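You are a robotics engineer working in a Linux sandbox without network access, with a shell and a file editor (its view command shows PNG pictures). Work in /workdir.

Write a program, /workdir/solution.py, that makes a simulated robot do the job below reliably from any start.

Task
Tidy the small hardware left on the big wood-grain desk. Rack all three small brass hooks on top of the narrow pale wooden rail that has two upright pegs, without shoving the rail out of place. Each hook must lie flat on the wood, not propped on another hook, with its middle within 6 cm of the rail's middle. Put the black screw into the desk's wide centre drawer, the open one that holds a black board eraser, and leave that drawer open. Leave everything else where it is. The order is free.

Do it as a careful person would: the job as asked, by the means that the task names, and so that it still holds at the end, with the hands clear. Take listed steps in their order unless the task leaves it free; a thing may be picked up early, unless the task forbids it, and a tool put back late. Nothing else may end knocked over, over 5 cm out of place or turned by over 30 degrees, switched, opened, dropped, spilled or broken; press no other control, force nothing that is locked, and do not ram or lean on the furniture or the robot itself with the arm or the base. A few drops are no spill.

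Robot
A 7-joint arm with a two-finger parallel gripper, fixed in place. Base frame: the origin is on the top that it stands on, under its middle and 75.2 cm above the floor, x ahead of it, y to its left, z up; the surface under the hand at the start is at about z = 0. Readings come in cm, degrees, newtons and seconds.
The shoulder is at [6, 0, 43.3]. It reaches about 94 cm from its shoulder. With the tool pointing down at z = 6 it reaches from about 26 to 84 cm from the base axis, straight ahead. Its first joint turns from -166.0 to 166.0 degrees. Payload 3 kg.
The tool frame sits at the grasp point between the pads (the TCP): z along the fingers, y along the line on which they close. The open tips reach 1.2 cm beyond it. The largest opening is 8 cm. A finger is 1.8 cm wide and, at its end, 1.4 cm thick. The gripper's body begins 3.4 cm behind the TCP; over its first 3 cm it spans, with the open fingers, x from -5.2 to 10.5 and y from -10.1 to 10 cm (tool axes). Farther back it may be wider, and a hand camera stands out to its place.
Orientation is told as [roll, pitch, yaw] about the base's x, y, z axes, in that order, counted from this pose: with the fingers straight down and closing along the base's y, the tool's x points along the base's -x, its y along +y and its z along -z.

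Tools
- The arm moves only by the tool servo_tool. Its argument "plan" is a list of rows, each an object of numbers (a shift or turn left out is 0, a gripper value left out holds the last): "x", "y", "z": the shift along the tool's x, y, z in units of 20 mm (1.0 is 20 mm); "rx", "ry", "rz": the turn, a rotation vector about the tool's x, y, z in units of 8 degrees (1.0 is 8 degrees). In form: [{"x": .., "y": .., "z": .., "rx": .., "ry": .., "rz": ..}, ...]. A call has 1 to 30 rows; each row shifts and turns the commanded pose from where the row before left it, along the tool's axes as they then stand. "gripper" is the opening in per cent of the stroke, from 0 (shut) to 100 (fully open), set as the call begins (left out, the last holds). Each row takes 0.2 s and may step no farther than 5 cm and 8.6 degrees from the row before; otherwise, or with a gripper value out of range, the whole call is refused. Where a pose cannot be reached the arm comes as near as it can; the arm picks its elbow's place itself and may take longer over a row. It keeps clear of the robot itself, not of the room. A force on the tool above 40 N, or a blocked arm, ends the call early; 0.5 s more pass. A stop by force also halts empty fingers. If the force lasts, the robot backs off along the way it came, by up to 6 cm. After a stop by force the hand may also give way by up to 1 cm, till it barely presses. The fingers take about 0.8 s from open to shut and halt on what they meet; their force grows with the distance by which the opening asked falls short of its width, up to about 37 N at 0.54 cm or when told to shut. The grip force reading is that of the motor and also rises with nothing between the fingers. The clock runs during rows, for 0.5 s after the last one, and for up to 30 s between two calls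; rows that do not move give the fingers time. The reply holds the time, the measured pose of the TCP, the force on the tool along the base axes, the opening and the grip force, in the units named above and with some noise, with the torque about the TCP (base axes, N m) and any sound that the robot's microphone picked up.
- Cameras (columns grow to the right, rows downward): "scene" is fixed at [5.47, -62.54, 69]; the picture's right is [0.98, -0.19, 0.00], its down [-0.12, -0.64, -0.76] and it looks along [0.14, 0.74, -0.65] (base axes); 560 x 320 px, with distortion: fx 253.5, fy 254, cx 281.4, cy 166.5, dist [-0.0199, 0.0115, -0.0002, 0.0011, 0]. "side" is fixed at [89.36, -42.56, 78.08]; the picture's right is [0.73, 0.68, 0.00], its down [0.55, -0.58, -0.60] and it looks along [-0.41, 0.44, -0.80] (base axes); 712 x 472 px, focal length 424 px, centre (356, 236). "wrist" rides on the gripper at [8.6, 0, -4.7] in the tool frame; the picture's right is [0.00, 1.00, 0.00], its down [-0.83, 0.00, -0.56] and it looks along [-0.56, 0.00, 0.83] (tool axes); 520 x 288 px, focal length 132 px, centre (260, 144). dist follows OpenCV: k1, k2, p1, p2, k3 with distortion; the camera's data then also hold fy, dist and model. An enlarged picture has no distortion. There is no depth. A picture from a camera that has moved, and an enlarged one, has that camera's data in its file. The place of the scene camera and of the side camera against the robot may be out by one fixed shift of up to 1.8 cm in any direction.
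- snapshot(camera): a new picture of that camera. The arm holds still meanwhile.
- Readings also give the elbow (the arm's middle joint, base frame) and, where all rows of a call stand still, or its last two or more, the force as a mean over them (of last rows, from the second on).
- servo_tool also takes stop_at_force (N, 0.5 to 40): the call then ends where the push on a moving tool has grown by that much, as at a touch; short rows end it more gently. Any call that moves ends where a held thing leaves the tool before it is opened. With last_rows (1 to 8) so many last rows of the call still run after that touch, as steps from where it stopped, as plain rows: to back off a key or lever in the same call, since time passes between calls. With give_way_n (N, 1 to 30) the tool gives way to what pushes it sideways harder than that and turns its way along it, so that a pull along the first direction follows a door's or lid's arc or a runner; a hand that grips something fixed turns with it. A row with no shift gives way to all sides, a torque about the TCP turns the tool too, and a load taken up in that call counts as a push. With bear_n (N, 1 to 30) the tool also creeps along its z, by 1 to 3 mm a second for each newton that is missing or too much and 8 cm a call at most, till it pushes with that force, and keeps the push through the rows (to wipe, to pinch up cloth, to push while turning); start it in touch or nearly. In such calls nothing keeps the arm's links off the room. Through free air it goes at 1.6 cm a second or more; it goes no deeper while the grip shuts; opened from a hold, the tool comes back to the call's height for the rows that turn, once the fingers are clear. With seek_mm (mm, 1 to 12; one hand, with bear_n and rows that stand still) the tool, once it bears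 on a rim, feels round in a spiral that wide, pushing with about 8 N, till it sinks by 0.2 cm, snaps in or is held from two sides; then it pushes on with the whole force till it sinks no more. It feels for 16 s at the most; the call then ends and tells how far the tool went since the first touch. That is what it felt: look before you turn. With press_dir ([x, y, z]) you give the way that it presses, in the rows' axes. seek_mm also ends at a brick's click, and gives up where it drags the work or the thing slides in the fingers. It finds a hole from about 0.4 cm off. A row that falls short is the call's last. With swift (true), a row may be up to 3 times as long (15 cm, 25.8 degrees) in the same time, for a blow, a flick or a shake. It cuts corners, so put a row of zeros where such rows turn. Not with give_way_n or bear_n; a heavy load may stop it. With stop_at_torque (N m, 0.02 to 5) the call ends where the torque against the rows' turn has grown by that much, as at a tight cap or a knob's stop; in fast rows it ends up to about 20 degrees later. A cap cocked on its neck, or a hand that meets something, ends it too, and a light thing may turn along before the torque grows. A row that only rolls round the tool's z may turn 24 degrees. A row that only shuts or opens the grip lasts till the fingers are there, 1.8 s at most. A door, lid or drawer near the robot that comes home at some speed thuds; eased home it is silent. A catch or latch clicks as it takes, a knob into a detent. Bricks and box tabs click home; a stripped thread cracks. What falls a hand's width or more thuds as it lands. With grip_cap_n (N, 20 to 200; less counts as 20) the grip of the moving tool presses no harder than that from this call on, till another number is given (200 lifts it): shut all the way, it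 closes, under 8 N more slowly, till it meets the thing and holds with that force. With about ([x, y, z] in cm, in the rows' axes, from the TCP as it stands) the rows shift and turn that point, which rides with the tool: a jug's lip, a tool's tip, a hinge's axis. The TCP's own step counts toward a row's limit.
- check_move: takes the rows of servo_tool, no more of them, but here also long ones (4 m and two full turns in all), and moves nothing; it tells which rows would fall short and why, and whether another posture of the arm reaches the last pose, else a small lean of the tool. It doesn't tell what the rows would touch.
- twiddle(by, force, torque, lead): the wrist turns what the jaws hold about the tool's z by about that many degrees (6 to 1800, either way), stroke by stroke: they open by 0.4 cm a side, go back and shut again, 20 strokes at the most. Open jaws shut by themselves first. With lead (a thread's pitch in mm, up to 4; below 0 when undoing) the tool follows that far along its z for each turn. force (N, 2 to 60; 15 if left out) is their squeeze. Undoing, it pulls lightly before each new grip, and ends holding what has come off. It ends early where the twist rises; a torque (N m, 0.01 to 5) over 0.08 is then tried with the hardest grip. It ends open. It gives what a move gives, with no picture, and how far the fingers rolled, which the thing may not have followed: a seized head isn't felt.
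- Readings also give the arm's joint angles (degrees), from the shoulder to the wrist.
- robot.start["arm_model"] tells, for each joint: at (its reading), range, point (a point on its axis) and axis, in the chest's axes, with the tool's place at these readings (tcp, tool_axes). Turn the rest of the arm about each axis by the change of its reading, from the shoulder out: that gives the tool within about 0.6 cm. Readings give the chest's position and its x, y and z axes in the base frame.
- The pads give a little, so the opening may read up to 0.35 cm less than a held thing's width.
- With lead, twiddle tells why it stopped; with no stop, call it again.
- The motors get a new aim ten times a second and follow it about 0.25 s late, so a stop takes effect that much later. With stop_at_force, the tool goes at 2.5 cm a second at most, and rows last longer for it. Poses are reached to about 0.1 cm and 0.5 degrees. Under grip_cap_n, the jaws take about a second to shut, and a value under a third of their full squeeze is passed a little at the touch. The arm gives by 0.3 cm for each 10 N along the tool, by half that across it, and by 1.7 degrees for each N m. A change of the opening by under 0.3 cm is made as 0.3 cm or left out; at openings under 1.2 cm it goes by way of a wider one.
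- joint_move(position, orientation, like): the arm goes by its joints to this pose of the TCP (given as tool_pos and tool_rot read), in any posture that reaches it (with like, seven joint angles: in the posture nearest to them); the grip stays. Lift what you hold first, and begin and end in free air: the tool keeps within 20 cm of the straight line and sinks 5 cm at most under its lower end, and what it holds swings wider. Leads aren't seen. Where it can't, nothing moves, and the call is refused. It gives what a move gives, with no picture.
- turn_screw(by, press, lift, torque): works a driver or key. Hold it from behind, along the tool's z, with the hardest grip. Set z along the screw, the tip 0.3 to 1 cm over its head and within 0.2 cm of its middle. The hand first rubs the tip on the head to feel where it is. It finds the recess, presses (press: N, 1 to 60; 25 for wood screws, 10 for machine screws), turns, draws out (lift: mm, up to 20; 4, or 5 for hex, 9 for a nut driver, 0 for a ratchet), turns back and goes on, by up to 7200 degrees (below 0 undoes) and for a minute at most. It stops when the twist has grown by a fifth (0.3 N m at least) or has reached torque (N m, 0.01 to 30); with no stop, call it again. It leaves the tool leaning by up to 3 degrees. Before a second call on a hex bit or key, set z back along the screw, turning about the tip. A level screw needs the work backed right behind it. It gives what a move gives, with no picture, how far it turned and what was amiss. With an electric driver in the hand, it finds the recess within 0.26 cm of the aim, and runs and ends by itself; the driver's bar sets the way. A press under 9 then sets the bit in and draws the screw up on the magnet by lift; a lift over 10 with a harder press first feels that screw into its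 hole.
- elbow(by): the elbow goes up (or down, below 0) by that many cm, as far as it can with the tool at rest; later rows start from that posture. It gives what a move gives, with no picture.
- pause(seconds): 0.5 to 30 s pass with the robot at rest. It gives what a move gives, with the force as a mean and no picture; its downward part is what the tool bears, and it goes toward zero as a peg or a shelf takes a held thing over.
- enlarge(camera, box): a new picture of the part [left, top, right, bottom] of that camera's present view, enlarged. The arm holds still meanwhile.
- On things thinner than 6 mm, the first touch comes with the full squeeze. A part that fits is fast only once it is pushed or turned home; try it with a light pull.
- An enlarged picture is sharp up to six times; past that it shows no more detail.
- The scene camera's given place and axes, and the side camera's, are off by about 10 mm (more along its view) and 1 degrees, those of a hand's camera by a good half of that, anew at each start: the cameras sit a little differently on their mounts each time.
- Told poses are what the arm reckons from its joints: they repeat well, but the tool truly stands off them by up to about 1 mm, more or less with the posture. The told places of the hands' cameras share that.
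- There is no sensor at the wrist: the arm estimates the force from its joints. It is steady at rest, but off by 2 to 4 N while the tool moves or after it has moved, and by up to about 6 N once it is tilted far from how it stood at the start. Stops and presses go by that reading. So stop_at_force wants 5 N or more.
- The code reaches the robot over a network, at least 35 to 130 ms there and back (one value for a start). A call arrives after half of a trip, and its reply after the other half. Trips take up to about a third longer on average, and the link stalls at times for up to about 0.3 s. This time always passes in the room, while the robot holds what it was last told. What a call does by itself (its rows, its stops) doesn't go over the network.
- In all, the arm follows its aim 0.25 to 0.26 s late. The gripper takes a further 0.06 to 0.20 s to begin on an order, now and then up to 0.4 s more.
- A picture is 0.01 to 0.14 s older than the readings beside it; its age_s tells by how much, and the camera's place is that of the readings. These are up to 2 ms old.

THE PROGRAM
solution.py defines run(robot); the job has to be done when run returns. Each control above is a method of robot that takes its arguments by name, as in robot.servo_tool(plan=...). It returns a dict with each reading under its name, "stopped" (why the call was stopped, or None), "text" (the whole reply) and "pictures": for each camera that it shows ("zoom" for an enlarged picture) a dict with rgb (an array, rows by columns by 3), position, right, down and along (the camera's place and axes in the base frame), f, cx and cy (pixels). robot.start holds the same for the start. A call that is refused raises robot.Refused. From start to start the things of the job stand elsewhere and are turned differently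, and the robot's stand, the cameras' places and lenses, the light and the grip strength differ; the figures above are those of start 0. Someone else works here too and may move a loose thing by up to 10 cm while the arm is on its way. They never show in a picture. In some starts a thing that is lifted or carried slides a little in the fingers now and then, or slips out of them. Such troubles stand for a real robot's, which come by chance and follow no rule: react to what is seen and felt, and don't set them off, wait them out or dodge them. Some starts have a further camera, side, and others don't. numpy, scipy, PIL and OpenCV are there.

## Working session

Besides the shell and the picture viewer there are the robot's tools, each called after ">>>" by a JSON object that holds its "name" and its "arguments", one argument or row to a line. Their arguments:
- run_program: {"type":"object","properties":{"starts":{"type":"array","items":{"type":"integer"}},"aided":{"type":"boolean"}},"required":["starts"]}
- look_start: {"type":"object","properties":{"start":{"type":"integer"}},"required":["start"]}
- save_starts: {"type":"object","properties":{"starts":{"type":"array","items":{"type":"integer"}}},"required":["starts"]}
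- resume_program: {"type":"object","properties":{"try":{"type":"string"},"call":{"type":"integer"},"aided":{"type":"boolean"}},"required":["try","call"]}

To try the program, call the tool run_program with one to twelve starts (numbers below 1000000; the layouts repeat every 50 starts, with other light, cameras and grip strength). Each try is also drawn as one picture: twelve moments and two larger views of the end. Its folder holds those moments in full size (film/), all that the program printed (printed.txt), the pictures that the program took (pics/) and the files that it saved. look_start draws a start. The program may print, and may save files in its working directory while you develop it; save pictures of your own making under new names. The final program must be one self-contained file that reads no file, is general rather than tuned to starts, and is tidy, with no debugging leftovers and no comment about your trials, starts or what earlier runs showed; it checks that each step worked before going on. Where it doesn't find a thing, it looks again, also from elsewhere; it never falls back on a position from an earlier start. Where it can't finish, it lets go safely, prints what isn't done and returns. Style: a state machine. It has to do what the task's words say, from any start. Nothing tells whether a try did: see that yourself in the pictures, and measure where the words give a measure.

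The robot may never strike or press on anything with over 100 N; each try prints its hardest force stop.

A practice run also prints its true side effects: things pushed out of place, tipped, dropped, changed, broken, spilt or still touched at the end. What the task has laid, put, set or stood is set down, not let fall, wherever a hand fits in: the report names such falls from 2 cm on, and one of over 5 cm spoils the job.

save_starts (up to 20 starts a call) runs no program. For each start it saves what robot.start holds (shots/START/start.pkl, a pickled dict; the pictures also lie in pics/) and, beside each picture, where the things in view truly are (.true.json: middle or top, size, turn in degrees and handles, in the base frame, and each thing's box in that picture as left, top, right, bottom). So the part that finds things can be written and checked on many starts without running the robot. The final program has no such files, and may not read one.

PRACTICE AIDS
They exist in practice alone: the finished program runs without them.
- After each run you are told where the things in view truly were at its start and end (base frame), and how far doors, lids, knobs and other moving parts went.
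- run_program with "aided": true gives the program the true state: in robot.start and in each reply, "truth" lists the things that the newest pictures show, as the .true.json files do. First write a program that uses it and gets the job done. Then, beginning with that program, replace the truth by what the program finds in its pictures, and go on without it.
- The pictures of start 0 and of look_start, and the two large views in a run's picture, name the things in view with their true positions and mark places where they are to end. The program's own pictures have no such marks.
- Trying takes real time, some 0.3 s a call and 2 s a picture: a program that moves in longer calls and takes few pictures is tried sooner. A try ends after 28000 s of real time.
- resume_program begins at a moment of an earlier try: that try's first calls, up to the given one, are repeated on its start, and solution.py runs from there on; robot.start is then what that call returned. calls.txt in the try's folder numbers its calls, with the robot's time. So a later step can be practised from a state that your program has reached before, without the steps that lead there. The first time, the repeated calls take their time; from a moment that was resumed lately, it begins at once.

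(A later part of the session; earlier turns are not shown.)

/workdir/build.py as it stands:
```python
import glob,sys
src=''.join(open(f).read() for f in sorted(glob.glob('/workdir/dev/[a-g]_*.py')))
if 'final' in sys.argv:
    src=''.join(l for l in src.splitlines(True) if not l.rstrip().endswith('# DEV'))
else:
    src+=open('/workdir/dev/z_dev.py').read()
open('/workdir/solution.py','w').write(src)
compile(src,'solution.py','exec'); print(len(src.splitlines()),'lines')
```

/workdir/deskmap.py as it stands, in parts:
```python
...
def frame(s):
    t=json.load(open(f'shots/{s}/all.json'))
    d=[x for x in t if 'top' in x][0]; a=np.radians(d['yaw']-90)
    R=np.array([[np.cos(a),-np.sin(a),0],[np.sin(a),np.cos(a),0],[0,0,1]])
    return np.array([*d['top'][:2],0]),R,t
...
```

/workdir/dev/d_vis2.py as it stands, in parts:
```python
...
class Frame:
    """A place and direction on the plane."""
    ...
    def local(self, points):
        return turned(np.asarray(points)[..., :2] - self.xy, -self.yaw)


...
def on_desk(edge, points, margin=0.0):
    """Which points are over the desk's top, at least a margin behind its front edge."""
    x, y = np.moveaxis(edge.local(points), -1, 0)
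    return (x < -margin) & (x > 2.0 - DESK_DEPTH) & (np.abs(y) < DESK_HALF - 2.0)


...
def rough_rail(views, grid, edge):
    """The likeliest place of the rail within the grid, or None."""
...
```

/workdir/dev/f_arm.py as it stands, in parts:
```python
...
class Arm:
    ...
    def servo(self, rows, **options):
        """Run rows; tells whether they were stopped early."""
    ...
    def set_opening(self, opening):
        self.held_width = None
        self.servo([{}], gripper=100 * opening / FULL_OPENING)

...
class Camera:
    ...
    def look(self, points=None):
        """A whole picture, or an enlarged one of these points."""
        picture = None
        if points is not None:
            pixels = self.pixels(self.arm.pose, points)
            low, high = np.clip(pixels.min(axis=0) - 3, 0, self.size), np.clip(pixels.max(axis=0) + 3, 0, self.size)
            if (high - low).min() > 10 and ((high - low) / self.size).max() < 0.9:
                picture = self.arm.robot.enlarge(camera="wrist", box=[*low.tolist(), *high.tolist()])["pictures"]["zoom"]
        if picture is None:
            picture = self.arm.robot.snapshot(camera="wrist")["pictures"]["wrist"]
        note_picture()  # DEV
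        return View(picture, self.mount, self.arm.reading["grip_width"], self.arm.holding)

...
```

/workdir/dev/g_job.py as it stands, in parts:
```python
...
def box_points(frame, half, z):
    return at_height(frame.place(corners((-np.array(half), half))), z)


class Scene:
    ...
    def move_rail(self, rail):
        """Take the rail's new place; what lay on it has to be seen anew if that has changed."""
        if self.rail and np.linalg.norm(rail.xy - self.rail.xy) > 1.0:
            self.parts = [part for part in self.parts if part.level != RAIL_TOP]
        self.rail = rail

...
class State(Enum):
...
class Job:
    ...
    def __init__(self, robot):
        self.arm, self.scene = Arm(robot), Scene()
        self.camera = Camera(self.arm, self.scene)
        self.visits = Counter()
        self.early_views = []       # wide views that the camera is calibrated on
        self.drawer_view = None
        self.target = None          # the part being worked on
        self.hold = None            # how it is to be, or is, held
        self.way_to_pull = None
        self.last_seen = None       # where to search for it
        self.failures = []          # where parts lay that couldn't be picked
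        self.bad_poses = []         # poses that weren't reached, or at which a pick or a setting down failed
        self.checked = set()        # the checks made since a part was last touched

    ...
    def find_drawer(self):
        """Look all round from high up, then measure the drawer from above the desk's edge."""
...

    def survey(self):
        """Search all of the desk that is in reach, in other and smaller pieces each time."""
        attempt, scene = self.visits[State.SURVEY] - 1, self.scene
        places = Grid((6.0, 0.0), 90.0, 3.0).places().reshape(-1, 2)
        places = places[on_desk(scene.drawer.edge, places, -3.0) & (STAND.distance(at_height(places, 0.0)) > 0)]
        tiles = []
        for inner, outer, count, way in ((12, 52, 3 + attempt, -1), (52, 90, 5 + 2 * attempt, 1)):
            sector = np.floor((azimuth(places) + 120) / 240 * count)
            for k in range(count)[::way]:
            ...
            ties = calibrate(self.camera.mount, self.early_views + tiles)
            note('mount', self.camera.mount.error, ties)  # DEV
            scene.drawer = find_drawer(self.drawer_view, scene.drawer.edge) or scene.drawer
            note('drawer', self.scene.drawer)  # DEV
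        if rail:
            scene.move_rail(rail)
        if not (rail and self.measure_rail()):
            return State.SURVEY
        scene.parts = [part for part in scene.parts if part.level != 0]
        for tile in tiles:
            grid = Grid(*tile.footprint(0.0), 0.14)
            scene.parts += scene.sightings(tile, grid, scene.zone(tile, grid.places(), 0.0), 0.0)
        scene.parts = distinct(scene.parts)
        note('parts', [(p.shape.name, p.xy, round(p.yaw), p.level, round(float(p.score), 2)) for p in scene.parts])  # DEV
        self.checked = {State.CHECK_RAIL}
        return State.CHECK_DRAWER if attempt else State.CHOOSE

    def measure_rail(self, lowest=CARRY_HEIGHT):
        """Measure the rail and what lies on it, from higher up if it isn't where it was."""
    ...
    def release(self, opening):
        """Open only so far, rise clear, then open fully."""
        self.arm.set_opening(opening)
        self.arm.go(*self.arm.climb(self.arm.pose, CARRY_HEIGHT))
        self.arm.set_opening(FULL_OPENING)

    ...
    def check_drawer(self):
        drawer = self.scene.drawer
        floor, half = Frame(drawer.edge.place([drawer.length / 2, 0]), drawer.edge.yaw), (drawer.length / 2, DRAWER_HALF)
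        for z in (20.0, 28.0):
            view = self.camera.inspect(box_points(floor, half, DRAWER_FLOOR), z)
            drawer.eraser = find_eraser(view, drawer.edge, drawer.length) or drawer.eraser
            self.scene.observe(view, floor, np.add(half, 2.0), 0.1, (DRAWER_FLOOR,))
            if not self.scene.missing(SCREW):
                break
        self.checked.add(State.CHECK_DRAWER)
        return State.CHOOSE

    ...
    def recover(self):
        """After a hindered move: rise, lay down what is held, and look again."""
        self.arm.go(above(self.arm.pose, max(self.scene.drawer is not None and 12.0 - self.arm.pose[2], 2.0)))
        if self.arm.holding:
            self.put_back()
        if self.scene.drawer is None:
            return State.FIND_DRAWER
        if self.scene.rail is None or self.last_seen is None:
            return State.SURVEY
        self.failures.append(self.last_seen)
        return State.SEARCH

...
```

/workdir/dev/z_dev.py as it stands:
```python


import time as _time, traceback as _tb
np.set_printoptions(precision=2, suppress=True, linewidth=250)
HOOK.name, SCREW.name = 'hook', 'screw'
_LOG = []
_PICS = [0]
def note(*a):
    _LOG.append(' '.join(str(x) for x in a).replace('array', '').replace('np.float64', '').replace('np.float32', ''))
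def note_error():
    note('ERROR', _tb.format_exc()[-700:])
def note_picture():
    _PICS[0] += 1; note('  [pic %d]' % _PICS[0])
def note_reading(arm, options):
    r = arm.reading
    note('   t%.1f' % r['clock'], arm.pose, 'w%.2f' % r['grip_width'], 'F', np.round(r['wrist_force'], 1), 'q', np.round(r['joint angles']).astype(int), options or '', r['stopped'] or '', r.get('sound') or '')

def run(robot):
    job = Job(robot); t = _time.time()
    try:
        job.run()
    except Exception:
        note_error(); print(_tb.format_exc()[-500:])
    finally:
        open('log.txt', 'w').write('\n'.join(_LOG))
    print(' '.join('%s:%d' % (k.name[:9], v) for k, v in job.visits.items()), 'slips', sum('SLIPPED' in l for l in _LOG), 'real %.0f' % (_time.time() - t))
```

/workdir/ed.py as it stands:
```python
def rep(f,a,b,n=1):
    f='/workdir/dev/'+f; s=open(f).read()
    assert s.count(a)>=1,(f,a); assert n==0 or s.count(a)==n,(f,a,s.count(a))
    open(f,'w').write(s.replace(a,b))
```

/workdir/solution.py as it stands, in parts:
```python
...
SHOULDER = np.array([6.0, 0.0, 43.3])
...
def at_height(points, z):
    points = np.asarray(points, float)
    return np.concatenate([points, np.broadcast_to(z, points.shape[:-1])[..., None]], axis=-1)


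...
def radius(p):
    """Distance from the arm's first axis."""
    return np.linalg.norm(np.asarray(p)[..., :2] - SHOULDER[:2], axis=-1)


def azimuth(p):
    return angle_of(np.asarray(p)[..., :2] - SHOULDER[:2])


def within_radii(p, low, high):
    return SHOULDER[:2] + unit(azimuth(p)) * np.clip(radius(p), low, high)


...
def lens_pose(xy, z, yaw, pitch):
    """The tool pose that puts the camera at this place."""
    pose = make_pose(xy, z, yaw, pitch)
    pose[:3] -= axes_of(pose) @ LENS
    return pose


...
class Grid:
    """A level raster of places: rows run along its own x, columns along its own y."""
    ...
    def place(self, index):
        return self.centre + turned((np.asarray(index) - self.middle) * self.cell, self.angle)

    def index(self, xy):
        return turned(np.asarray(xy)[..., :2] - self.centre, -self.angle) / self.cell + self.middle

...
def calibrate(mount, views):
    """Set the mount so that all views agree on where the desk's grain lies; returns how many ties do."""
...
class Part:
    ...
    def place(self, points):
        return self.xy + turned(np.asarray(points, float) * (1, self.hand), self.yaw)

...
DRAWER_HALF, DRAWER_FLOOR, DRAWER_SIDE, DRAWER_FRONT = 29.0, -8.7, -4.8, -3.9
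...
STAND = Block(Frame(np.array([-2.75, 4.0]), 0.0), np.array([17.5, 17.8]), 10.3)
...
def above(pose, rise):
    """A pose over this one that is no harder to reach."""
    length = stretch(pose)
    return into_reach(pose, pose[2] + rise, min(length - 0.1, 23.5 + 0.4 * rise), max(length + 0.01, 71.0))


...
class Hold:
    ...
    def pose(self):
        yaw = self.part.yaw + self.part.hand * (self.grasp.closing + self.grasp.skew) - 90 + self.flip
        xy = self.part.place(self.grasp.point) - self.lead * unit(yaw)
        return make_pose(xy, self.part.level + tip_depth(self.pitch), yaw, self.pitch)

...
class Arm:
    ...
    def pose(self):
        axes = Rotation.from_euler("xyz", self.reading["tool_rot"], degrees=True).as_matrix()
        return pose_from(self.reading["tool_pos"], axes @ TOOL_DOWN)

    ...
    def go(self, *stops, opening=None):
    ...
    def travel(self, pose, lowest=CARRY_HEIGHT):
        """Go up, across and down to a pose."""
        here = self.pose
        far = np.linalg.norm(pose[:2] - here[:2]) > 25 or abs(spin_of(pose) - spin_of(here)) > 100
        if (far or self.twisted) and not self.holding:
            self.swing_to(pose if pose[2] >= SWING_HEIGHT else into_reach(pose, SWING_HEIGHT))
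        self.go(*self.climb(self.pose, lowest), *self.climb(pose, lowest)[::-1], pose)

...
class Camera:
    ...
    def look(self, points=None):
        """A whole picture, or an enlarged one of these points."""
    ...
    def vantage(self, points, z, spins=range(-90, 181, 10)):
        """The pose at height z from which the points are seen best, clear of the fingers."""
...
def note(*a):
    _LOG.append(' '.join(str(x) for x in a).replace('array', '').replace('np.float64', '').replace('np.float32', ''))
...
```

```bash
cd /workdir; python - <<'E'
from ed import rep
rep('g_job.py','''        """Open only so far, rise clear, then open fully."""
        self.arm.set_opening(opening)
''','''        """Ease off the surface, open only so far, rise clear, then open fully."""
        self.arm.servo([dict(z=-0.04)])
        self.arm.set_opening(opening)
''')
E
python build.py; sed -n 16,200p dev/c_cam.py; sed -n '/^@dataclass/,$p' dev/b_geom.py | head -5; sed -n '/def pose_from/,$p' dev/b_geom.py | tail -n +6; ls dev
```

```text
1691 lines

def finger_boxes(opening):
    gap = opening / 2
    boxes = []
    for half, thick, low, high in ((PAD_HALF, 1.45, -0.7, TIP), (1.0, 2.0, -2.1, -0.7), (1.1, 2.7, -3.4, -2.1)):
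        boxes.append(((-half, gap, low), (half, gap + thick, high)))
        boxes.append(((-half, -gap - thick, low), (half, -gap, high)))
    return boxes


def corners(box):
    return np.array(list(itertools.product(*zip(*box))))


def lens_pose(xy, z, yaw, pitch):
    """The tool pose that puts the camera at this place."""
    pose = make_pose(xy, z, yaw, pitch)
    pose[:3] -= axes_of(pose) @ LENS
    return pose


class Mount:
    """How the camera truly sits against its told place: a shift and a turn in its own axes."""

    def __init__(self):
        self.error = np.zeros(6)

    def correct(self, position, axes, error=None):
        error = self.error if error is None else error
        return position + axes @ error[:3], axes @ Rotation.from_rotvec(error[3:], degrees=True).as_matrix()


class Grid:
    """A level raster of places: rows run along its own x, columns along its own y."""

    def __init__(self, centre, half, cell, angle=0.0):
        self.centre, self.cell, self.angle = np.asarray(centre[:2], float), cell, angle
        self.middle = np.round(np.broadcast_to(half, 2) / cell).astype(int)
        self.shape = tuple(2 * self.middle + 1)

    def place(self, index):
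        return self.centre + turned((np.asarray(index) - self.middle) * self.cell, self.angle)

    def index(self, xy):
        return turned(np.asarray(xy)[..., :2] - self.centre, -self.angle) / self.cell + self.middle

    def places(self):
        return self.place(np.moveaxis(np.indices(self.shape), 0, -1))


class View:
    """One picture of the hand camera, with the geometry to measure in it."""

    def __init__(self, picture, mount, opening=FULL_OPENING, holding=False):
        self.rgb = np.ascontiguousarray(picture["rgb"])
        self.f = picture["f"]
        self.centre = np.array([picture["cx"], picture["cy"]]) - 0.5
        self.told = (np.array(picture["position"], float),
                     np.column_stack([picture[k] for k in ("right", "down", "along")]))
        self.mount = mount
        self.hand = finger_boxes(opening) + HAND_BOXES[:1] + [HELD_BOX] * holding
        self.tool_axes = self.told[1] @ LENS_AXES.T
        self.tool_position = self.told[0] - self.tool_axes @ LENS

    @property
    def position(self):
        return self.mount.correct(*self.told)[0]

    def pixels(self, points):
        position, axes = self.mount.correct(*self.told)
        local = (points - position) @ axes
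        return self.centre + self.f * local[..., :2] / np.maximum(local[..., 2:], 1e-2)

    def on_plane(self, pixels, z, error=None):
        position, axes = self.mount.correct(*self.told, error)
        rays = at_height((pixels - self.centre) / self.f, 1.0) @ axes.T
        return (position + rays * ((z - position[2]) / rays[..., 2:]))[..., :2]

    def unblocked(self, margin):
        """The pixels that the hand, grown by a margin, leaves free."""
        mask = np.full(self.rgb.shape[:2], 255, np.uint8)
        for low, high in self.hand:
            box = corners((np.array(low) - margin, np.array(high) + margin))
            outline = self.pixels(self.tool_position + box @ self.tool_axes.T)
            cv2.fillConvexPoly(mask, cv2.convexHull(np.clip(outline, -2e4, 2e4).astype(np.int32)), 0)
        return mask

    def sample(self, points, margin=0.5):
        """The colours seen at a 2-D array of points, and which of the points are in sight."""
        where = np.clip(self.pixels(points), -99, 9999).astype(np.float32)
        colour = cv2.remap(self.rgb, where, None, cv2.INTER_LINEAR, borderMode=cv2.BORDER_REPLICATE)
        seen = cv2.remap(self.unblocked(margin), where, None, cv2.INTER_LINEAR) == 255
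        return colour.astype(np.float32), seen

    def from_above(self, grid, z, slant=62.0):
        """The level plane at z as if seen from straight above."""
        places, position = grid.places(), self.position
        colour, seen = self.sample(at_height(places, z))
        near = np.linalg.norm(places - position[:2], axis=-1) < (position[2] - z) * np.tan(np.radians(slant))
        return colour, seen & near

    def footprint(self, z, slant=62.0):
        """The middle and the half size of the part of the plane at z that the picture shows."""
        height, width = self.rgb.shape[:2]
        border = np.array(list(itertools.product(np.linspace(0, width, 9), np.linspace(0, height, 9))))
        position, axes = self.mount.correct(*self.told)
        rays = at_height((border - self.centre) / self.f, 1.0) @ axes.T
        drop = np.maximum(-rays[:, 2:], np.linalg.norm(rays[:, :2], axis=1, keepdims=True) / np.tan(np.radians(slant)))
        places = position[:2] + rays[:, :2] / drop * (position[2] - z)
        return (places.max(0) + places.min(0)) / 2, (places.max(0) - places.min(0)) / 2


def blur(image, sigma):
    return cv2.GaussianBlur(image, (0, 0), sigma)


def brightness(colour):
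    return np.log(colour.mean(axis=-1) + 6.0)


def yellowness(colour):
    return np.log((colour[..., 0] + colour[..., 1] + 16.0) / (2 * colour[..., 2] + 16.0))


def redness(colour):
    return np.log((colour[..., 0] + 8.0) / (colour[..., 1] + 8.0))


def grain_ties(views, slack):
    """Marks of the desk's grain that two views share: (view, view, pixels in one, pixels in the other)."""
    grid = Grid((35.0, 0.0), (75.0, 100.0), 0.3)
    patch, search = 10, int(slack / grid.cell) + 1
    edge = patch + search
    maps = []
    for view in views:
        colour, seen = view.from_above(grid, 0.0, slant=55.0)
        light = brightness(colour)
        desk_like = (yellowness(blur(colour, 1.5)) < 0.55) & (blur(light, 4.0) > 4.0)
        usable = cv2.erode((seen & desk_like).astype(np.uint8), np.ones((2 * patch + 1,) * 2, np.uint8))
        usable[:edge], usable[-edge:], usable[:, :edge], usable[:, -edge:] = 0, 0, 0, 0
        maps.append((blur(light, 0.9) - blur(light, 4.0), usable))
    ties = []
    for i, j in itertools.combinations(range(len(views)), 2):
        (first, first_usable), (second, second_usable) = maps[i], maps[j]
        shared = first_usable & second_usable
        marks = cv2.goodFeaturesToTrack(first, 40, 0.1, 12, mask=shared, blockSize=9) if shared.any() else None
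        pairs = []
        for c, r in [] if marks is None else marks[:, 0].astype(int):
            score = cv2.matchTemplate(second[r - edge:r + edge + 1, c - edge:c + edge + 1],
                                      first[r - patch:r + patch + 1, c - patch:c + patch + 1], cv2.TM_CCOEFF_NORMED)
            a, b = np.unravel_index(score.argmax(), score.shape)
            if score[a, b] < 0.75 or min(a, b) == 0 or max(a, b) == 2 * search:
                continue
            near = score[a - 1:a + 2, b - 1:b + 2].astype(float)
            slope = np.array([near[2, 1] - near[0, 1], near[1, 2] - near[1, 0]]) / 2
            cross = (near[2, 2] + near[0, 0] - near[0, 2] - near[2, 0]) / 4
            curve = np.array([[near[2, 1] + near[0, 1] - 2 * near[1, 1], cross],
                              [cross, near[1, 2] + near[1, 0] - 2 * near[1, 1]]])
            if np.linalg.eigvalsh(curve)[1] < -0.01:
                pairs.append([(r, c), np.array([r + a, c + b]) - search - np.linalg.solve(curve, slope)])
        if pairs:
            places = at_height(grid.place(np.array(pairs)), 0.0)
            ties.append((views[i], views[j], views[i].pixels(places[:, 0]), views[j].pixels(places[:, 1])))
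    return ties


def calibrate(mount, views):
    """Set the mount so that all views agree on where the desk's grain lies; returns how many ties do."""
    agreeing = 0
    for slack, scales in ((4.0, (1.0, 0.3)), (1.2, (0.1,))):
        ties = grain_ties(views, slack)
        if not ties:
            break

        def misfit(error):
            gaps = [a.on_plane(pa, 0.0, error) - b.on_plane(pb, 0.0, error) for a, b, pa, pb in ties]
            return np.concatenate([np.concatenate(gaps).ravel(), 0.05 * error])

        for scale in scales:
            fit = optimize.least_squares(misfit, mount.error, loss="cauchy", f_scale=scale)
            mount.error = fit.x
        agreeing = int((np.linalg.norm(fit.fun[:-6].reshape(-1, 2), axis=1) < 0.25).sum())
    return agreeing




a_head.py
b_geom.py
c_cam.py
d_vis.py
d_vis2.py
e_plan.py
f_arm.py
g_job.py
p2.py
probe3.py
probe4.py
probe_lib.py
z_dev.py
```

```bash
cd /workdir; sed -n 1,33p dev/d_vis.py; sed -n '131,$p' dev/d_vis.py; cat dev/d_vis2.py
```

```text
# ---------------------------------------------------------------------------- the small parts

def disc(diameter, cell):
    size = int(diameter / cell) | 1
    return cv2.getStructuringElement(cv2.MORPH_ELLIPSE, (size, size))


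def brass_evidence(colour, cell):
    """From 0 to 1: how much each place looks like a thin line yellower than its ground, highlights included."""
    tint = cv2.morphologyEx(yellowness(blur(colour, 0.04 / cell)), cv2.MORPH_CLOSE, disc(0.35, cell))
    return np.clip((cv2.morphologyEx(tint, cv2.MORPH_TOPHAT, disc(1.0, cell)) - 0.03) / 0.17, 0, 1)


def line_evidence(colour, cell):
    """From 0 to 1: how much each place stands out of smooth yellow wood whose grain runs along the rows."""
    ground = cv2.medianBlur(colour.astype(np.uint8), int(1.1 / cell) | 1).astype(np.float32)
    colour, grain = blur(colour, 0.04 / cell), np.ones((int(4.5 / cell) | 1, 1), np.uint8)
    contrast, tint = (cv2.morphologyEx(image, cv2.MORPH_CLOSE, disc(0.35, cell))
                      for image in (np.abs(np.log((colour + 8) / (ground + 8))).max(axis=-1), yellowness(colour)))
    tint = np.minimum(*(cv2.morphologyEx(tint, cv2.MORPH_TOPHAT, kernel) for kernel in (grain, disc(1.0, cell))))
    return np.clip((cv2.morphologyEx(contrast, cv2.MORPH_TOPHAT, grain) + 0.5 * tint - 0.08) / 0.17, 0, 1)


def black_evidence(colour, cell):
    """From 0 to 1: how much each place looks like a thin black line."""
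    colour = blur(colour, 0.06 / cell)
    ridge = cv2.morphologyEx(brightness(colour), cv2.MORPH_BLACKHAT, disc(1.5, cell))
    return np.clip((ridge - 0.35) / 0.55, 0, 1) * (yellowness(colour) > -0.45)


@dataclass
        part = Part(shape, fit.x[:2], fit.x[2], hand, level, match(evidence, fit.x[:2], fit.x[2], hand))
        if part.score >= shape.faint:
            parts.append(part)
    return distinct(parts)


def distinct(parts):
    """The parts, best first, less those that mostly lie on the wire of a better one."""
    kept = []
    for part in sorted(parts, key=lambda p: -p.score):
        if not kept or (distances(part.wire, np.vstack([p.wire for p in kept])).min(axis=1) < 0.4).mean() < 0.35:
            kept.append(part)
    return kept


def find_clutter(view, part, zone_of):
    """Points on the tops of whatever else lies near the part, told from the surface by colour."""
    grid = Grid(part.xy, 6.0, 0.1)
    colour, seen = view.from_above(grid, part.level + 0.5)
    seen &= zone_of(grid.places())
    if not seen.any():
        return np.zeros((0, 3))
    tint = yellowness(blur(colour, 1.0))
    odd = (seen & (tint < np.median(tint[seen]) - 0.24)).astype(np.uint8)
    points = grid.places()[::3, ::3][cv2.morphologyEx(odd, cv2.MORPH_OPEN, disc(0.5, grid.cell))[::3, ::3] > 0]
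    return at_height(points[distances(points, part.wire).min(axis=1) > 0.9], part.level + 1.0)


# ---------------------------------------------------------------------------- the rail, the desk and its drawer

RAIL_HALF = np.array([13.0, 2.5])
RAIL_TOP = 3.0
PEG_SPACING, PEG_RADIUS, PEG_TOP = 8.0, 0.42, 5.3
DESK_DEPTH, DESK_HALF = 75.0, 83.0
DRAWER_HALF, DRAWER_FLOOR, DRAWER_SIDE, DRAWER_FRONT = 29.0, -8.7, -4.8, -3.9
ERASER_TOP = -5.7


@dataclass
class Frame:
    """A place and direction on the plane."""
    xy: np.ndarray
    yaw: float

    def place(self, local):
        return self.xy + turned(local, self.yaw)

    def local(self, points):
        return turned(np.asarray(points)[..., :2] - self.xy, -self.yaw)


@dataclass
class Block:
    """An upright box that the hand must keep off."""
    frame: Frame
    half: np.ndarray
    top: float
    bottom: float = -99.0

    def distance(self, points):
        side = np.abs(self.frame.local(points)) - self.half
        rise = np.maximum(points[..., 2] - self.top, self.bottom - points[..., 2])
        gaps = np.concatenate([side, rise[..., None]], axis=-1)
        return np.linalg.norm(np.maximum(gaps, 0), axis=-1) + np.minimum(gaps.max(axis=-1), 0)


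@dataclass
class Drawer:
    edge: Frame     # the middle of the desk's front edge; x points out along the drawer
    length: float   # from that edge to the drawer's front
    eraser: Block


def on_desk(edge, points, margin=0.0):
    """Which points are over the desk's top, at least a margin behind its front edge."""
    x, y = np.moveaxis(edge.local(points), -1, 0)
    return (x < -margin) & (x > 2.0 - DESK_DEPTH) & (np.abs(y) < DESK_HALF - 2.0)


def mosaic(views, grid, z):
    """The median colour that the views see at each place of the grid, and where any sees it."""
    colours, seen = map(np.array, zip(*(view.from_above(grid, z) for view in views)))
    colours[~seen] = 999.0
    colours.sort(axis=0)
    count = seen.sum(axis=0)[None, ..., None]
    middle = [np.take_along_axis(colours, np.maximum(k, 0), 0)[0] for k in ((count - 1) // 2, count // 2)]
    return (middle[0] + middle[1]) / 2 * seen.any(axis=0)[..., None], seen.any(axis=0)


def box_weights(cell, yaw, boxes):
    """A filter that sums the means over boxes, each given as (weight, x range, y range) in a turned frame."""
    reach = max(np.hypot(np.abs(xs).max(), np.abs(ys).max()) for _, xs, ys in boxes)
    x, y = np.moveaxis(Grid((0, 0), reach, cell, -yaw).places(), -1, 0)
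    insides = [(w, (x >= xs[0]) & (x <= xs[1]) & (y >= ys[0]) & (y <= ys[1])) for w, xs, ys in boxes]
    return sum(w * inside / inside.sum() for w, inside in insides).astype(np.float32)


def box_scores(grid, yaws, layers):
    """The best score over the yaws at each place, and that yaw; layers are (image, boxes)."""
    best, best_yaw = np.full(grid.shape, -9.0), np.zeros(grid.shape)
    for yaw in yaws:
        score = sum(cv2.filter2D(image.astype(np.float32), -1, box_weights(grid.cell, yaw - grid.angle, boxes),
                                 borderType=cv2.BORDER_CONSTANT) for image, boxes in layers)
        best_yaw[score > best] = yaw
        best = np.maximum(best, score)
    return best, best_yaw


def woods(colour, seen):
    """Where the colour is that of the desk's top, and where that of a drawer's inside."""
    light, yellow, red = (tint(colour) for tint in (brightness, yellowness, redness))
    plain = seen & (yellow > 0.1) & (yellow < 0.55) & (light > 4.6)
    if not plain.any():
        return plain, plain
    light, yellow, red = (tint - np.median(tint[plain]) for tint in (light, yellow, red))
    return (seen & (np.abs(yellow) < 0.2) & (light > -0.5),
            seen & (yellow > 0.3) & (yellow < 0.85) & (red < 0.33) & (light > -0.3))


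def rough_edge(views):
    """The place on the desk's edge with a wide patch of drawer wood before it, or None."""
    grid = Grid((25.0, 0.0), (100.0, 110.0), 1.0)
    top, inside = woods(*mosaic(views, grid, 0.0))
    best, yaw = box_scores(grid, np.arange(0, 360, 3.0), [
        (top, [(1.0, (-20, -1), (-45, 45)), (-0.5, (1, 6), (-45, 45))]),
        (inside, [(1.0, (1, 13), (-29, 29)), (-0.3, (2, 14), (31, 38)), (-0.3, (2, 14), (-38, -31))])])
    index = np.unravel_index(best.argmax(), best.shape)
    note('edge score %.2f' % best[index])  # DEV
    return Frame(grid.place(index), yaw[index]) if best[index] > 1.0 else None


def fit_edge(view, rough):
    """The desk's front edge near a rough guess, from the step between the two woods; None if there is none."""
    grid = Grid(rough.xy, (6.0, 24.0), 0.15, rough.yaw)
    colour, seen = view.from_above(grid, 0.0)
    step = np.gradient(blur(yellowness(colour), 2.0), axis=0) * cv2.erode(seen.astype(np.uint8), disc(1.5, grid.cell))
    columns = np.flatnonzero(step.max(axis=0) > 0.03)
    if len(columns) < 0.3 * grid.shape[1]:
        return None
    x, y = ((np.column_stack([step.argmax(axis=0)[columns], columns]) - grid.middle) * grid.cell).T
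    fit = optimize.least_squares(lambda q: q[0] + q[1] * y - x, [np.median(x), 0.0], loss="cauchy", f_scale=0.3)
    return Frame(rough.place([fit.x[0], 0.0]), rough.yaw - np.degrees(np.arctan(fit.x[1])))


def fit_drawer_front(view, edge):
    """How far out, and how far along the desk's edge, the middle of the wide drawer's front stands."""
    grid = Grid(edge.place([18.0, 0.0]), (18.0, 70.0), 0.25, edge.yaw)
    colour, seen = view.from_above(grid, DRAWER_FRONT, slant=68.0)
    grey = np.clip((0.7 - yellowness(colour)) / 0.2, 0, 1) * (brightness(colour) > 4.3) * seen
    light = brightness(colour) * seen * (yellowness(colour) > 0.6)
    lit_wood = np.clip((light - np.percentile(light, 90) + 0.6) / 0.4, 0, 1)
    half, panel, inside = DRAWER_HALF + 2.0, (0.0, 1.5), (-16.0, -3.0)
    best, _ = box_scores(grid, [edge.yaw], [
        (grey, [(1.0, panel, (-half, half)), (-0.5, (1.9, 3.5), (-half, half)), (-0.5, (-9, -6), (-half, half)),
                (-0.05, panel, (half, half + 4)), (-0.05, panel, (-half - 4, -half))]),
        (lit_wood, [(1.0, inside, (-half, half)), (-0.15, inside, (half, half + 3)),
                    (-0.15, inside, (-half - 3, -half))])])
    index = np.unravel_index(best.argmax(), best.shape)
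    note('front score %.2f' % best[index])  # DEV
    return edge.local(grid.place(index)) if best[index] > 1.1 else None


def find_eraser(view, edge, length):
    grid = Grid(edge.place([length / 2, 0.0]), (length / 2, DRAWER_HALF), 0.2, edge.yaw)
    colour, seen = view.from_above(grid, ERASER_TOP)
    beyond_desk = edge.local(view.on_plane(view.pixels(at_height(grid.places(), ERASER_TOP)), 0.0))[..., 0] > 0.4
    grey = seen & beyond_desk & (yellowness(colour) < 0.38)
    black = grey & (brightness(colour) < np.median(brightness(colour)[seen]) - 0.1)
    black = cv2.morphologyEx(black.astype(np.uint8), cv2.MORPH_CLOSE, disc(2.0, grid.cell))
    black = cv2.morphologyEx(black, cv2.MORPH_OPEN, disc(2.6, grid.cell))
    for outline in cv2.findContours(black, cv2.RETR_EXTERNAL, cv2.CHAIN_APPROX_NONE)[0]:
        middle, size, angle = cv2.minAreaRect(grid.place(outline[:, 0, ::-1]).astype(np.float32))
        if 9 < max(size) < 17 and 3 < min(size) < 9:
            return Block(Frame(np.array(middle), angle), np.array(size) / 2 + 0.4, ERASER_TOP)
    return None


def find_drawer(view, rough):
    """The drawer with the eraser, measured in a view from above the desk's edge; None if it isn't seen."""
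    edge = fit_edge(view, rough)
    front = fit_drawer_front(view, edge) if edge else None
    if front is None:
        return None
    edge = Frame(edge.place([0.0, front[1]]), edge.yaw)
    edge = fit_edge(view, edge) or edge
    eraser = find_eraser(view, edge, front[0])
    return Drawer(edge, front[0], eraser) if eraser else None


def paleness(colour):
    return brightness(colour) + np.minimum(yellowness(colour), 0.6) - 1.5 * redness(colour)


def rough_rail(views, grid, edge):
    """The likeliest place of the rail within the grid, or None."""
    colour, seen = mosaic(views, grid, RAIL_TOP)
    pale = np.where(seen, paleness(blur(colour, 0.3 / grid.cell)), 0.0)
    strip = cv2.morphologyEx(cv2.morphologyEx(pale, cv2.MORPH_CLOSE, disc(2.0, grid.cell)),
                             cv2.MORPH_TOPHAT, disc(9.0, grid.cell))
    length, width = RAIL_HALF
    best, yaw = box_scores(grid, np.arange(0, 180, 3.0), [(np.clip((strip - 0.08) / 0.16, 0, 1), [
        (1.0, (-length, length), (-width, width)),
        (-0.4, (-length, length), (width + 0.5, width + 3)), (-0.4, (-length, length), (-width - 3, -width - 0.5)),
        (-0.1, (length + 0.5, length + 4), (-width, width)), (-0.1, (-length - 4, -length - 0.5), (-width, width))])])
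    best *= on_desk(edge, grid.places())
    index = np.unravel_index(best.argmax(), best.shape)
    note('rail score %.2f' % best[index])  # DEV
    return Frame(grid.place(index), yaw[index]) if best[index] > 0.35 else None


def fit_rail(view, rough):
    """The rail's top, fitted to its edges near a rough guess; None if the edges aren't there."""
    grid = Grid(rough.xy, RAIL_HALF + 4.0, 0.08, rough.yaw)
    colour, seen = view.from_above(grid, RAIL_TOP)
    seen = cv2.erode(seen.astype(np.float32), disc(1.0, grid.cell))
    along, across = np.linspace(-12, 12, 49), np.linspace(-2, 2, 9)
    sides = [(np.column_stack([along, np.full(49, s * RAIL_HALF[1])]), np.array([0, s])) for s in (-1, 1)]
    sides += [(np.column_stack([np.full(9, s * RAIL_HALF[0]), across]), np.array([s, 0])) for s in (-1, 1)]

    def steps(q, image, gap):
        def at(source, local):
            return ndimage.map_coordinates(source, grid.index(Frame(q[:2], q[2]).place(local)).T, order=1)
        return np.array([np.mean(at(seen, line) * np.tanh((at(image, line - gap * out) - at(image, line + gap * out))
                                                          / 0.4)) for line, out in sides])

    best = np.array([*rough.xy, rough.yaw])
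    for gap in (0.8, 0.35, 0.15):
        image = blur(paleness(colour) + 0.5 * brightness(colour), gap / grid.cell)
        best = optimize.minimize(lambda q: -steps(q, image, gap) @ [1, 1, 0.5, 0.5], best, method="Nelder-Mead",
                                 options=dict(initial_simplex=best + np.vstack([np.zeros(3), gap * np.diag([1, 1, 4])]),
                                              xatol=0.01, fatol=1e-4)).x
    found = steps(best, image, 0.3)
    note('steps', found)  # DEV
    return Frame(best[:2], best[2]) if found[:2].min() > 0.35 and found[2:].max() > 0.3 else None
```

```bash
cd /workdir; grep -h "^mount" runs/01[2-6]*/log.txt runs/020*/log.txt | awk '{print $NF}' | sort -n | tr '\n' ' '; grep -n "bottom" dev/[a-g]_*.py; grep -c "eraser None" runs/020*/log.txt | tr '\n' ' '
```

```text
59 98 98 109 109 110 118 125 131 133 138 139 144 144 145 147 148 152 153 158 162 162 164 164 164 164 165 174 178 180 185 186 196 203 204 205 223 226 228 228 230 241 243 243 247 250 266 270 280 dev/d_vis2.py:32:    bottom: float = -99.0
dev/d_vis2.py:36:        rise = np.maximum(points[..., 2] - self.top, self.bottom - points[..., 2])
runs/020_start108/log.txt:1 runs/020_start125/log.txt:1 runs/020_start130/log.txt:1 runs/020_start137/log.txt:1 runs/020_start53/log.txt:1 runs/020_start54/log.txt:1 runs/020_start62/log.txt:1 runs/020_start67/log.txt:0 runs/020_start73/log.txt:0 runs/020_start74/log.txt:0 runs/020_start77/log.txt:1 runs/020_start78/log.txt:0 
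```

```bash
cd /workdir; python - <<'E'
from ed import rep
rep('d_vis2.py','''    """An upright box that the hand must keep off."""
    frame: Frame
    half: np.ndarray
    top: float
    bottom: float = -99.0

    def distance(self, points):
        side = np.abs(self.frame.local(points)) - self.half
        rise = np.maximum(points[..., 2] - self.top, self.bottom - points[..., 2])
        gaps = np.concatenate([side, rise[..., None]], axis=-1)
''','''    """An upright box, solid from its top down, that the hand must keep off."""
    frame: Frame
    half: np.ndarray
    top: float

    def distance(self, points):
        gaps = np.concatenate([np.abs(self.frame.local(points)) - self.half, points[..., 2:] - self.top], axis=-1)
''')
rep('g_job.py','''        self.arm.go(above(self.arm.pose, max(self.scene.drawer is not None and 12.0 - self.arm.pose[2], 2.0)))
''','''        self.arm.go(above(self.arm.pose, max(12.0 - self.arm.pose[2], 2.0)))
''')
s=open('dev/g_job.py').read()
a=s.index('    def survey(self):'); b=s.index('        scene.parts = [part for part in scene.parts if part.level != 0]')
s=s[:a]+'''    def scan_desk(self, attempt):
        """Pictures of all of the desk that is in reach, in other and smaller pieces at each attempt."""
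        places = Grid(SHOULDER, 90.0, 3.0).places().reshape(-1, 2)
        places = places[on_desk(self.scene.drawer.edge, places, -3.0) & (STAND.distance(at_height(places, 0.0)) > 0)]
        tiles = []
        for inner, outer, count, way in ((12, 52, 3 + attempt, -1), (52, 90, 5 + 2 * attempt, 1)):
            sector = np.floor((azimuth(places) + 120) / 240 * count)
            for k in range(count)[::way]:
                cell = places[(radius(places) >= inner) & (radius(places) < outer) & (sector == k)]
                if len(cell) >= 6:
                    spot, height = within_radii(cell.mean(axis=0), 34.0, 62.0), max(52.0 - 6 * attempt, 40.0)
                    self.arm.travel(lens_pose(spot, height, azimuth(spot), -15))
                    tiles.append(self.camera.look(at_height(cell, 0.0)))
        return tiles

    def calibrate_camera(self, spot, tiles):
        """Add low views of a spot from two sides, fit the camera's mount, and measure the drawer anew."""
        for spins in (range(-60, 21, 10), range(100, 171, 10)):
            self.arm.travel(self.camera.vantage(box_points(Frame(spot, 0.0), (8, 8), 0.0), 21.0, spins))
            self.early_views.append(self.camera.look())
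        self.calibrated = calibrate(self.camera.mount, self.early_views + tiles) >= 30
        note('mount', self.camera.mount.error, self.calibrated)  # DEV
        self.scene.drawer = find_drawer(self.drawer_view, self.scene.drawer.edge) or self.scene.drawer
        note('drawer', self.scene.drawer)  # DEV

    def survey(self):
        """Find the rail and the loose parts."""
        attempt, scene = self.visits[State.SURVEY] - 1, self.scene
        tiles = self.scan_desk(attempt)
        rail = rough_rail(tiles + self.early_views[:4] * (attempt == 0), Grid((30.0, 0.0), (70.0, 95.0), 0.5),
                          scene.drawer.edge)
        if rail is None:
            return State.SURVEY
        scene.move_rail(rail)
        if not self.calibrated:
            self.calibrate_camera(rail.xy, tiles)
        if not (self.calibrated or attempt) or not self.measure_rail():
            return State.SURVEY
'''+s[b:]
s=s.replace('''        self.drawer_view = None
        self.target''','''        self.calibrated = False
        self.drawer_view = None
        self.target''')
s=s.replace('''        self.way_to_pull = None
''','''        self.way_to_pull = None     # how it is to be drawn nearer
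''')
open('dev/g_job.py','w').write(s)
E
python build.py final; python -m pyflakes solution.py 2>&1 | head; awk 'length>120{print FILENAME": "FNR": "length}' solution.py; grep -n "note\|\.name\b" solution.py; python - <<'E'
import ast,re,collections
src=open('/workdir/solution.py').read(); t=ast.parse(src)
words=collections.Counter(re.findall(r'\w+',src))
for n in ast.walk(t):
    if isinstance(n,(ast.FunctionDef,ast.ClassDef)) and words[n.name]<2: print('unused def',n.name)
    if isinstance(n,ast.Name) and isinstance(n.ctx,ast.Store) and words[n.id]<2: print('unused',n.id)
    if isinstance(n,ast.Attribute) and isinstance(n.ctx,ast.Store) and words[n.attr]<2: print('unused attr',n.attr)
    if isinstance(n,(ast.Import,ast.ImportFrom)):
        for a in n.names:
            if words[(a.asname or a.name).split('.')[-1]]<2: print('unused import',a.name)
    if isinstance(n,ast.FunctionDef):
        st={x.id for x in ast.walk(n) if isinstance(x,ast.Name) and isinstance(x.ctx,ast.Store)}|{a.arg for a in n.args.args}
        ld={x.id for x in ast.walk(n) if isinstance(x,ast.Name) and isinstance(x.ctx,ast.Load)}
        if st-ld-{'_','self'}: print(n.name,st-ld)
E
```

```text
1644 lines
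python3.13: No module named pyflakes
solution.py: 1115: 121
solution.py: 1591: 121
1316:                state = getattr(self, state.name.lower())()
unused def survey
unused def choose
unused def locate
unused def pull
unused def rack
unused def stow
unused def check_rail
unused def check_drawer
unused def recover
```

```bash
cd /workdir; sed -n '1115p;1591p' solution.py; python - <<'E'
from ed import rep
rep('f_arm.py','''                picture = self.arm.robot.enlarge(camera="wrist", box=[*low.tolist(), *high.tolist()])["pictures"]["zoom"]
''','''                box = [*low.tolist(), *high.tolist()]
                picture = self.arm.robot.enlarge(camera="wrist", box=box)["pictures"]["zoom"]
''')
rep('g_job.py','''        floor, half = Frame(drawer.edge.place([drawer.length / 2, 0]), drawer.edge.yaw), (drawer.length / 2, DRAWER_HALF)
''','''        half = (drawer.length / 2, DRAWER_HALF)
        floor = Frame(drawer.edge.place([half[0], 0]), drawer.edge.yaw)
''')
E
python build.py final; awk 'length>120{print FILENAME": "FNR": "length}' solution.py; python build.py
```

```text
                picture = self.arm.robot.enlarge(camera="wrist", box=[*low.tolist(), *high.tolist()])["pictures"]["zoom"]
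        floor, half = Frame(drawer.edge.place([drawer.length / 2, 0]), drawer.edge.yaw), (drawer.length / 2, DRAWER_HALF)
1646 lines
1700 lines
```

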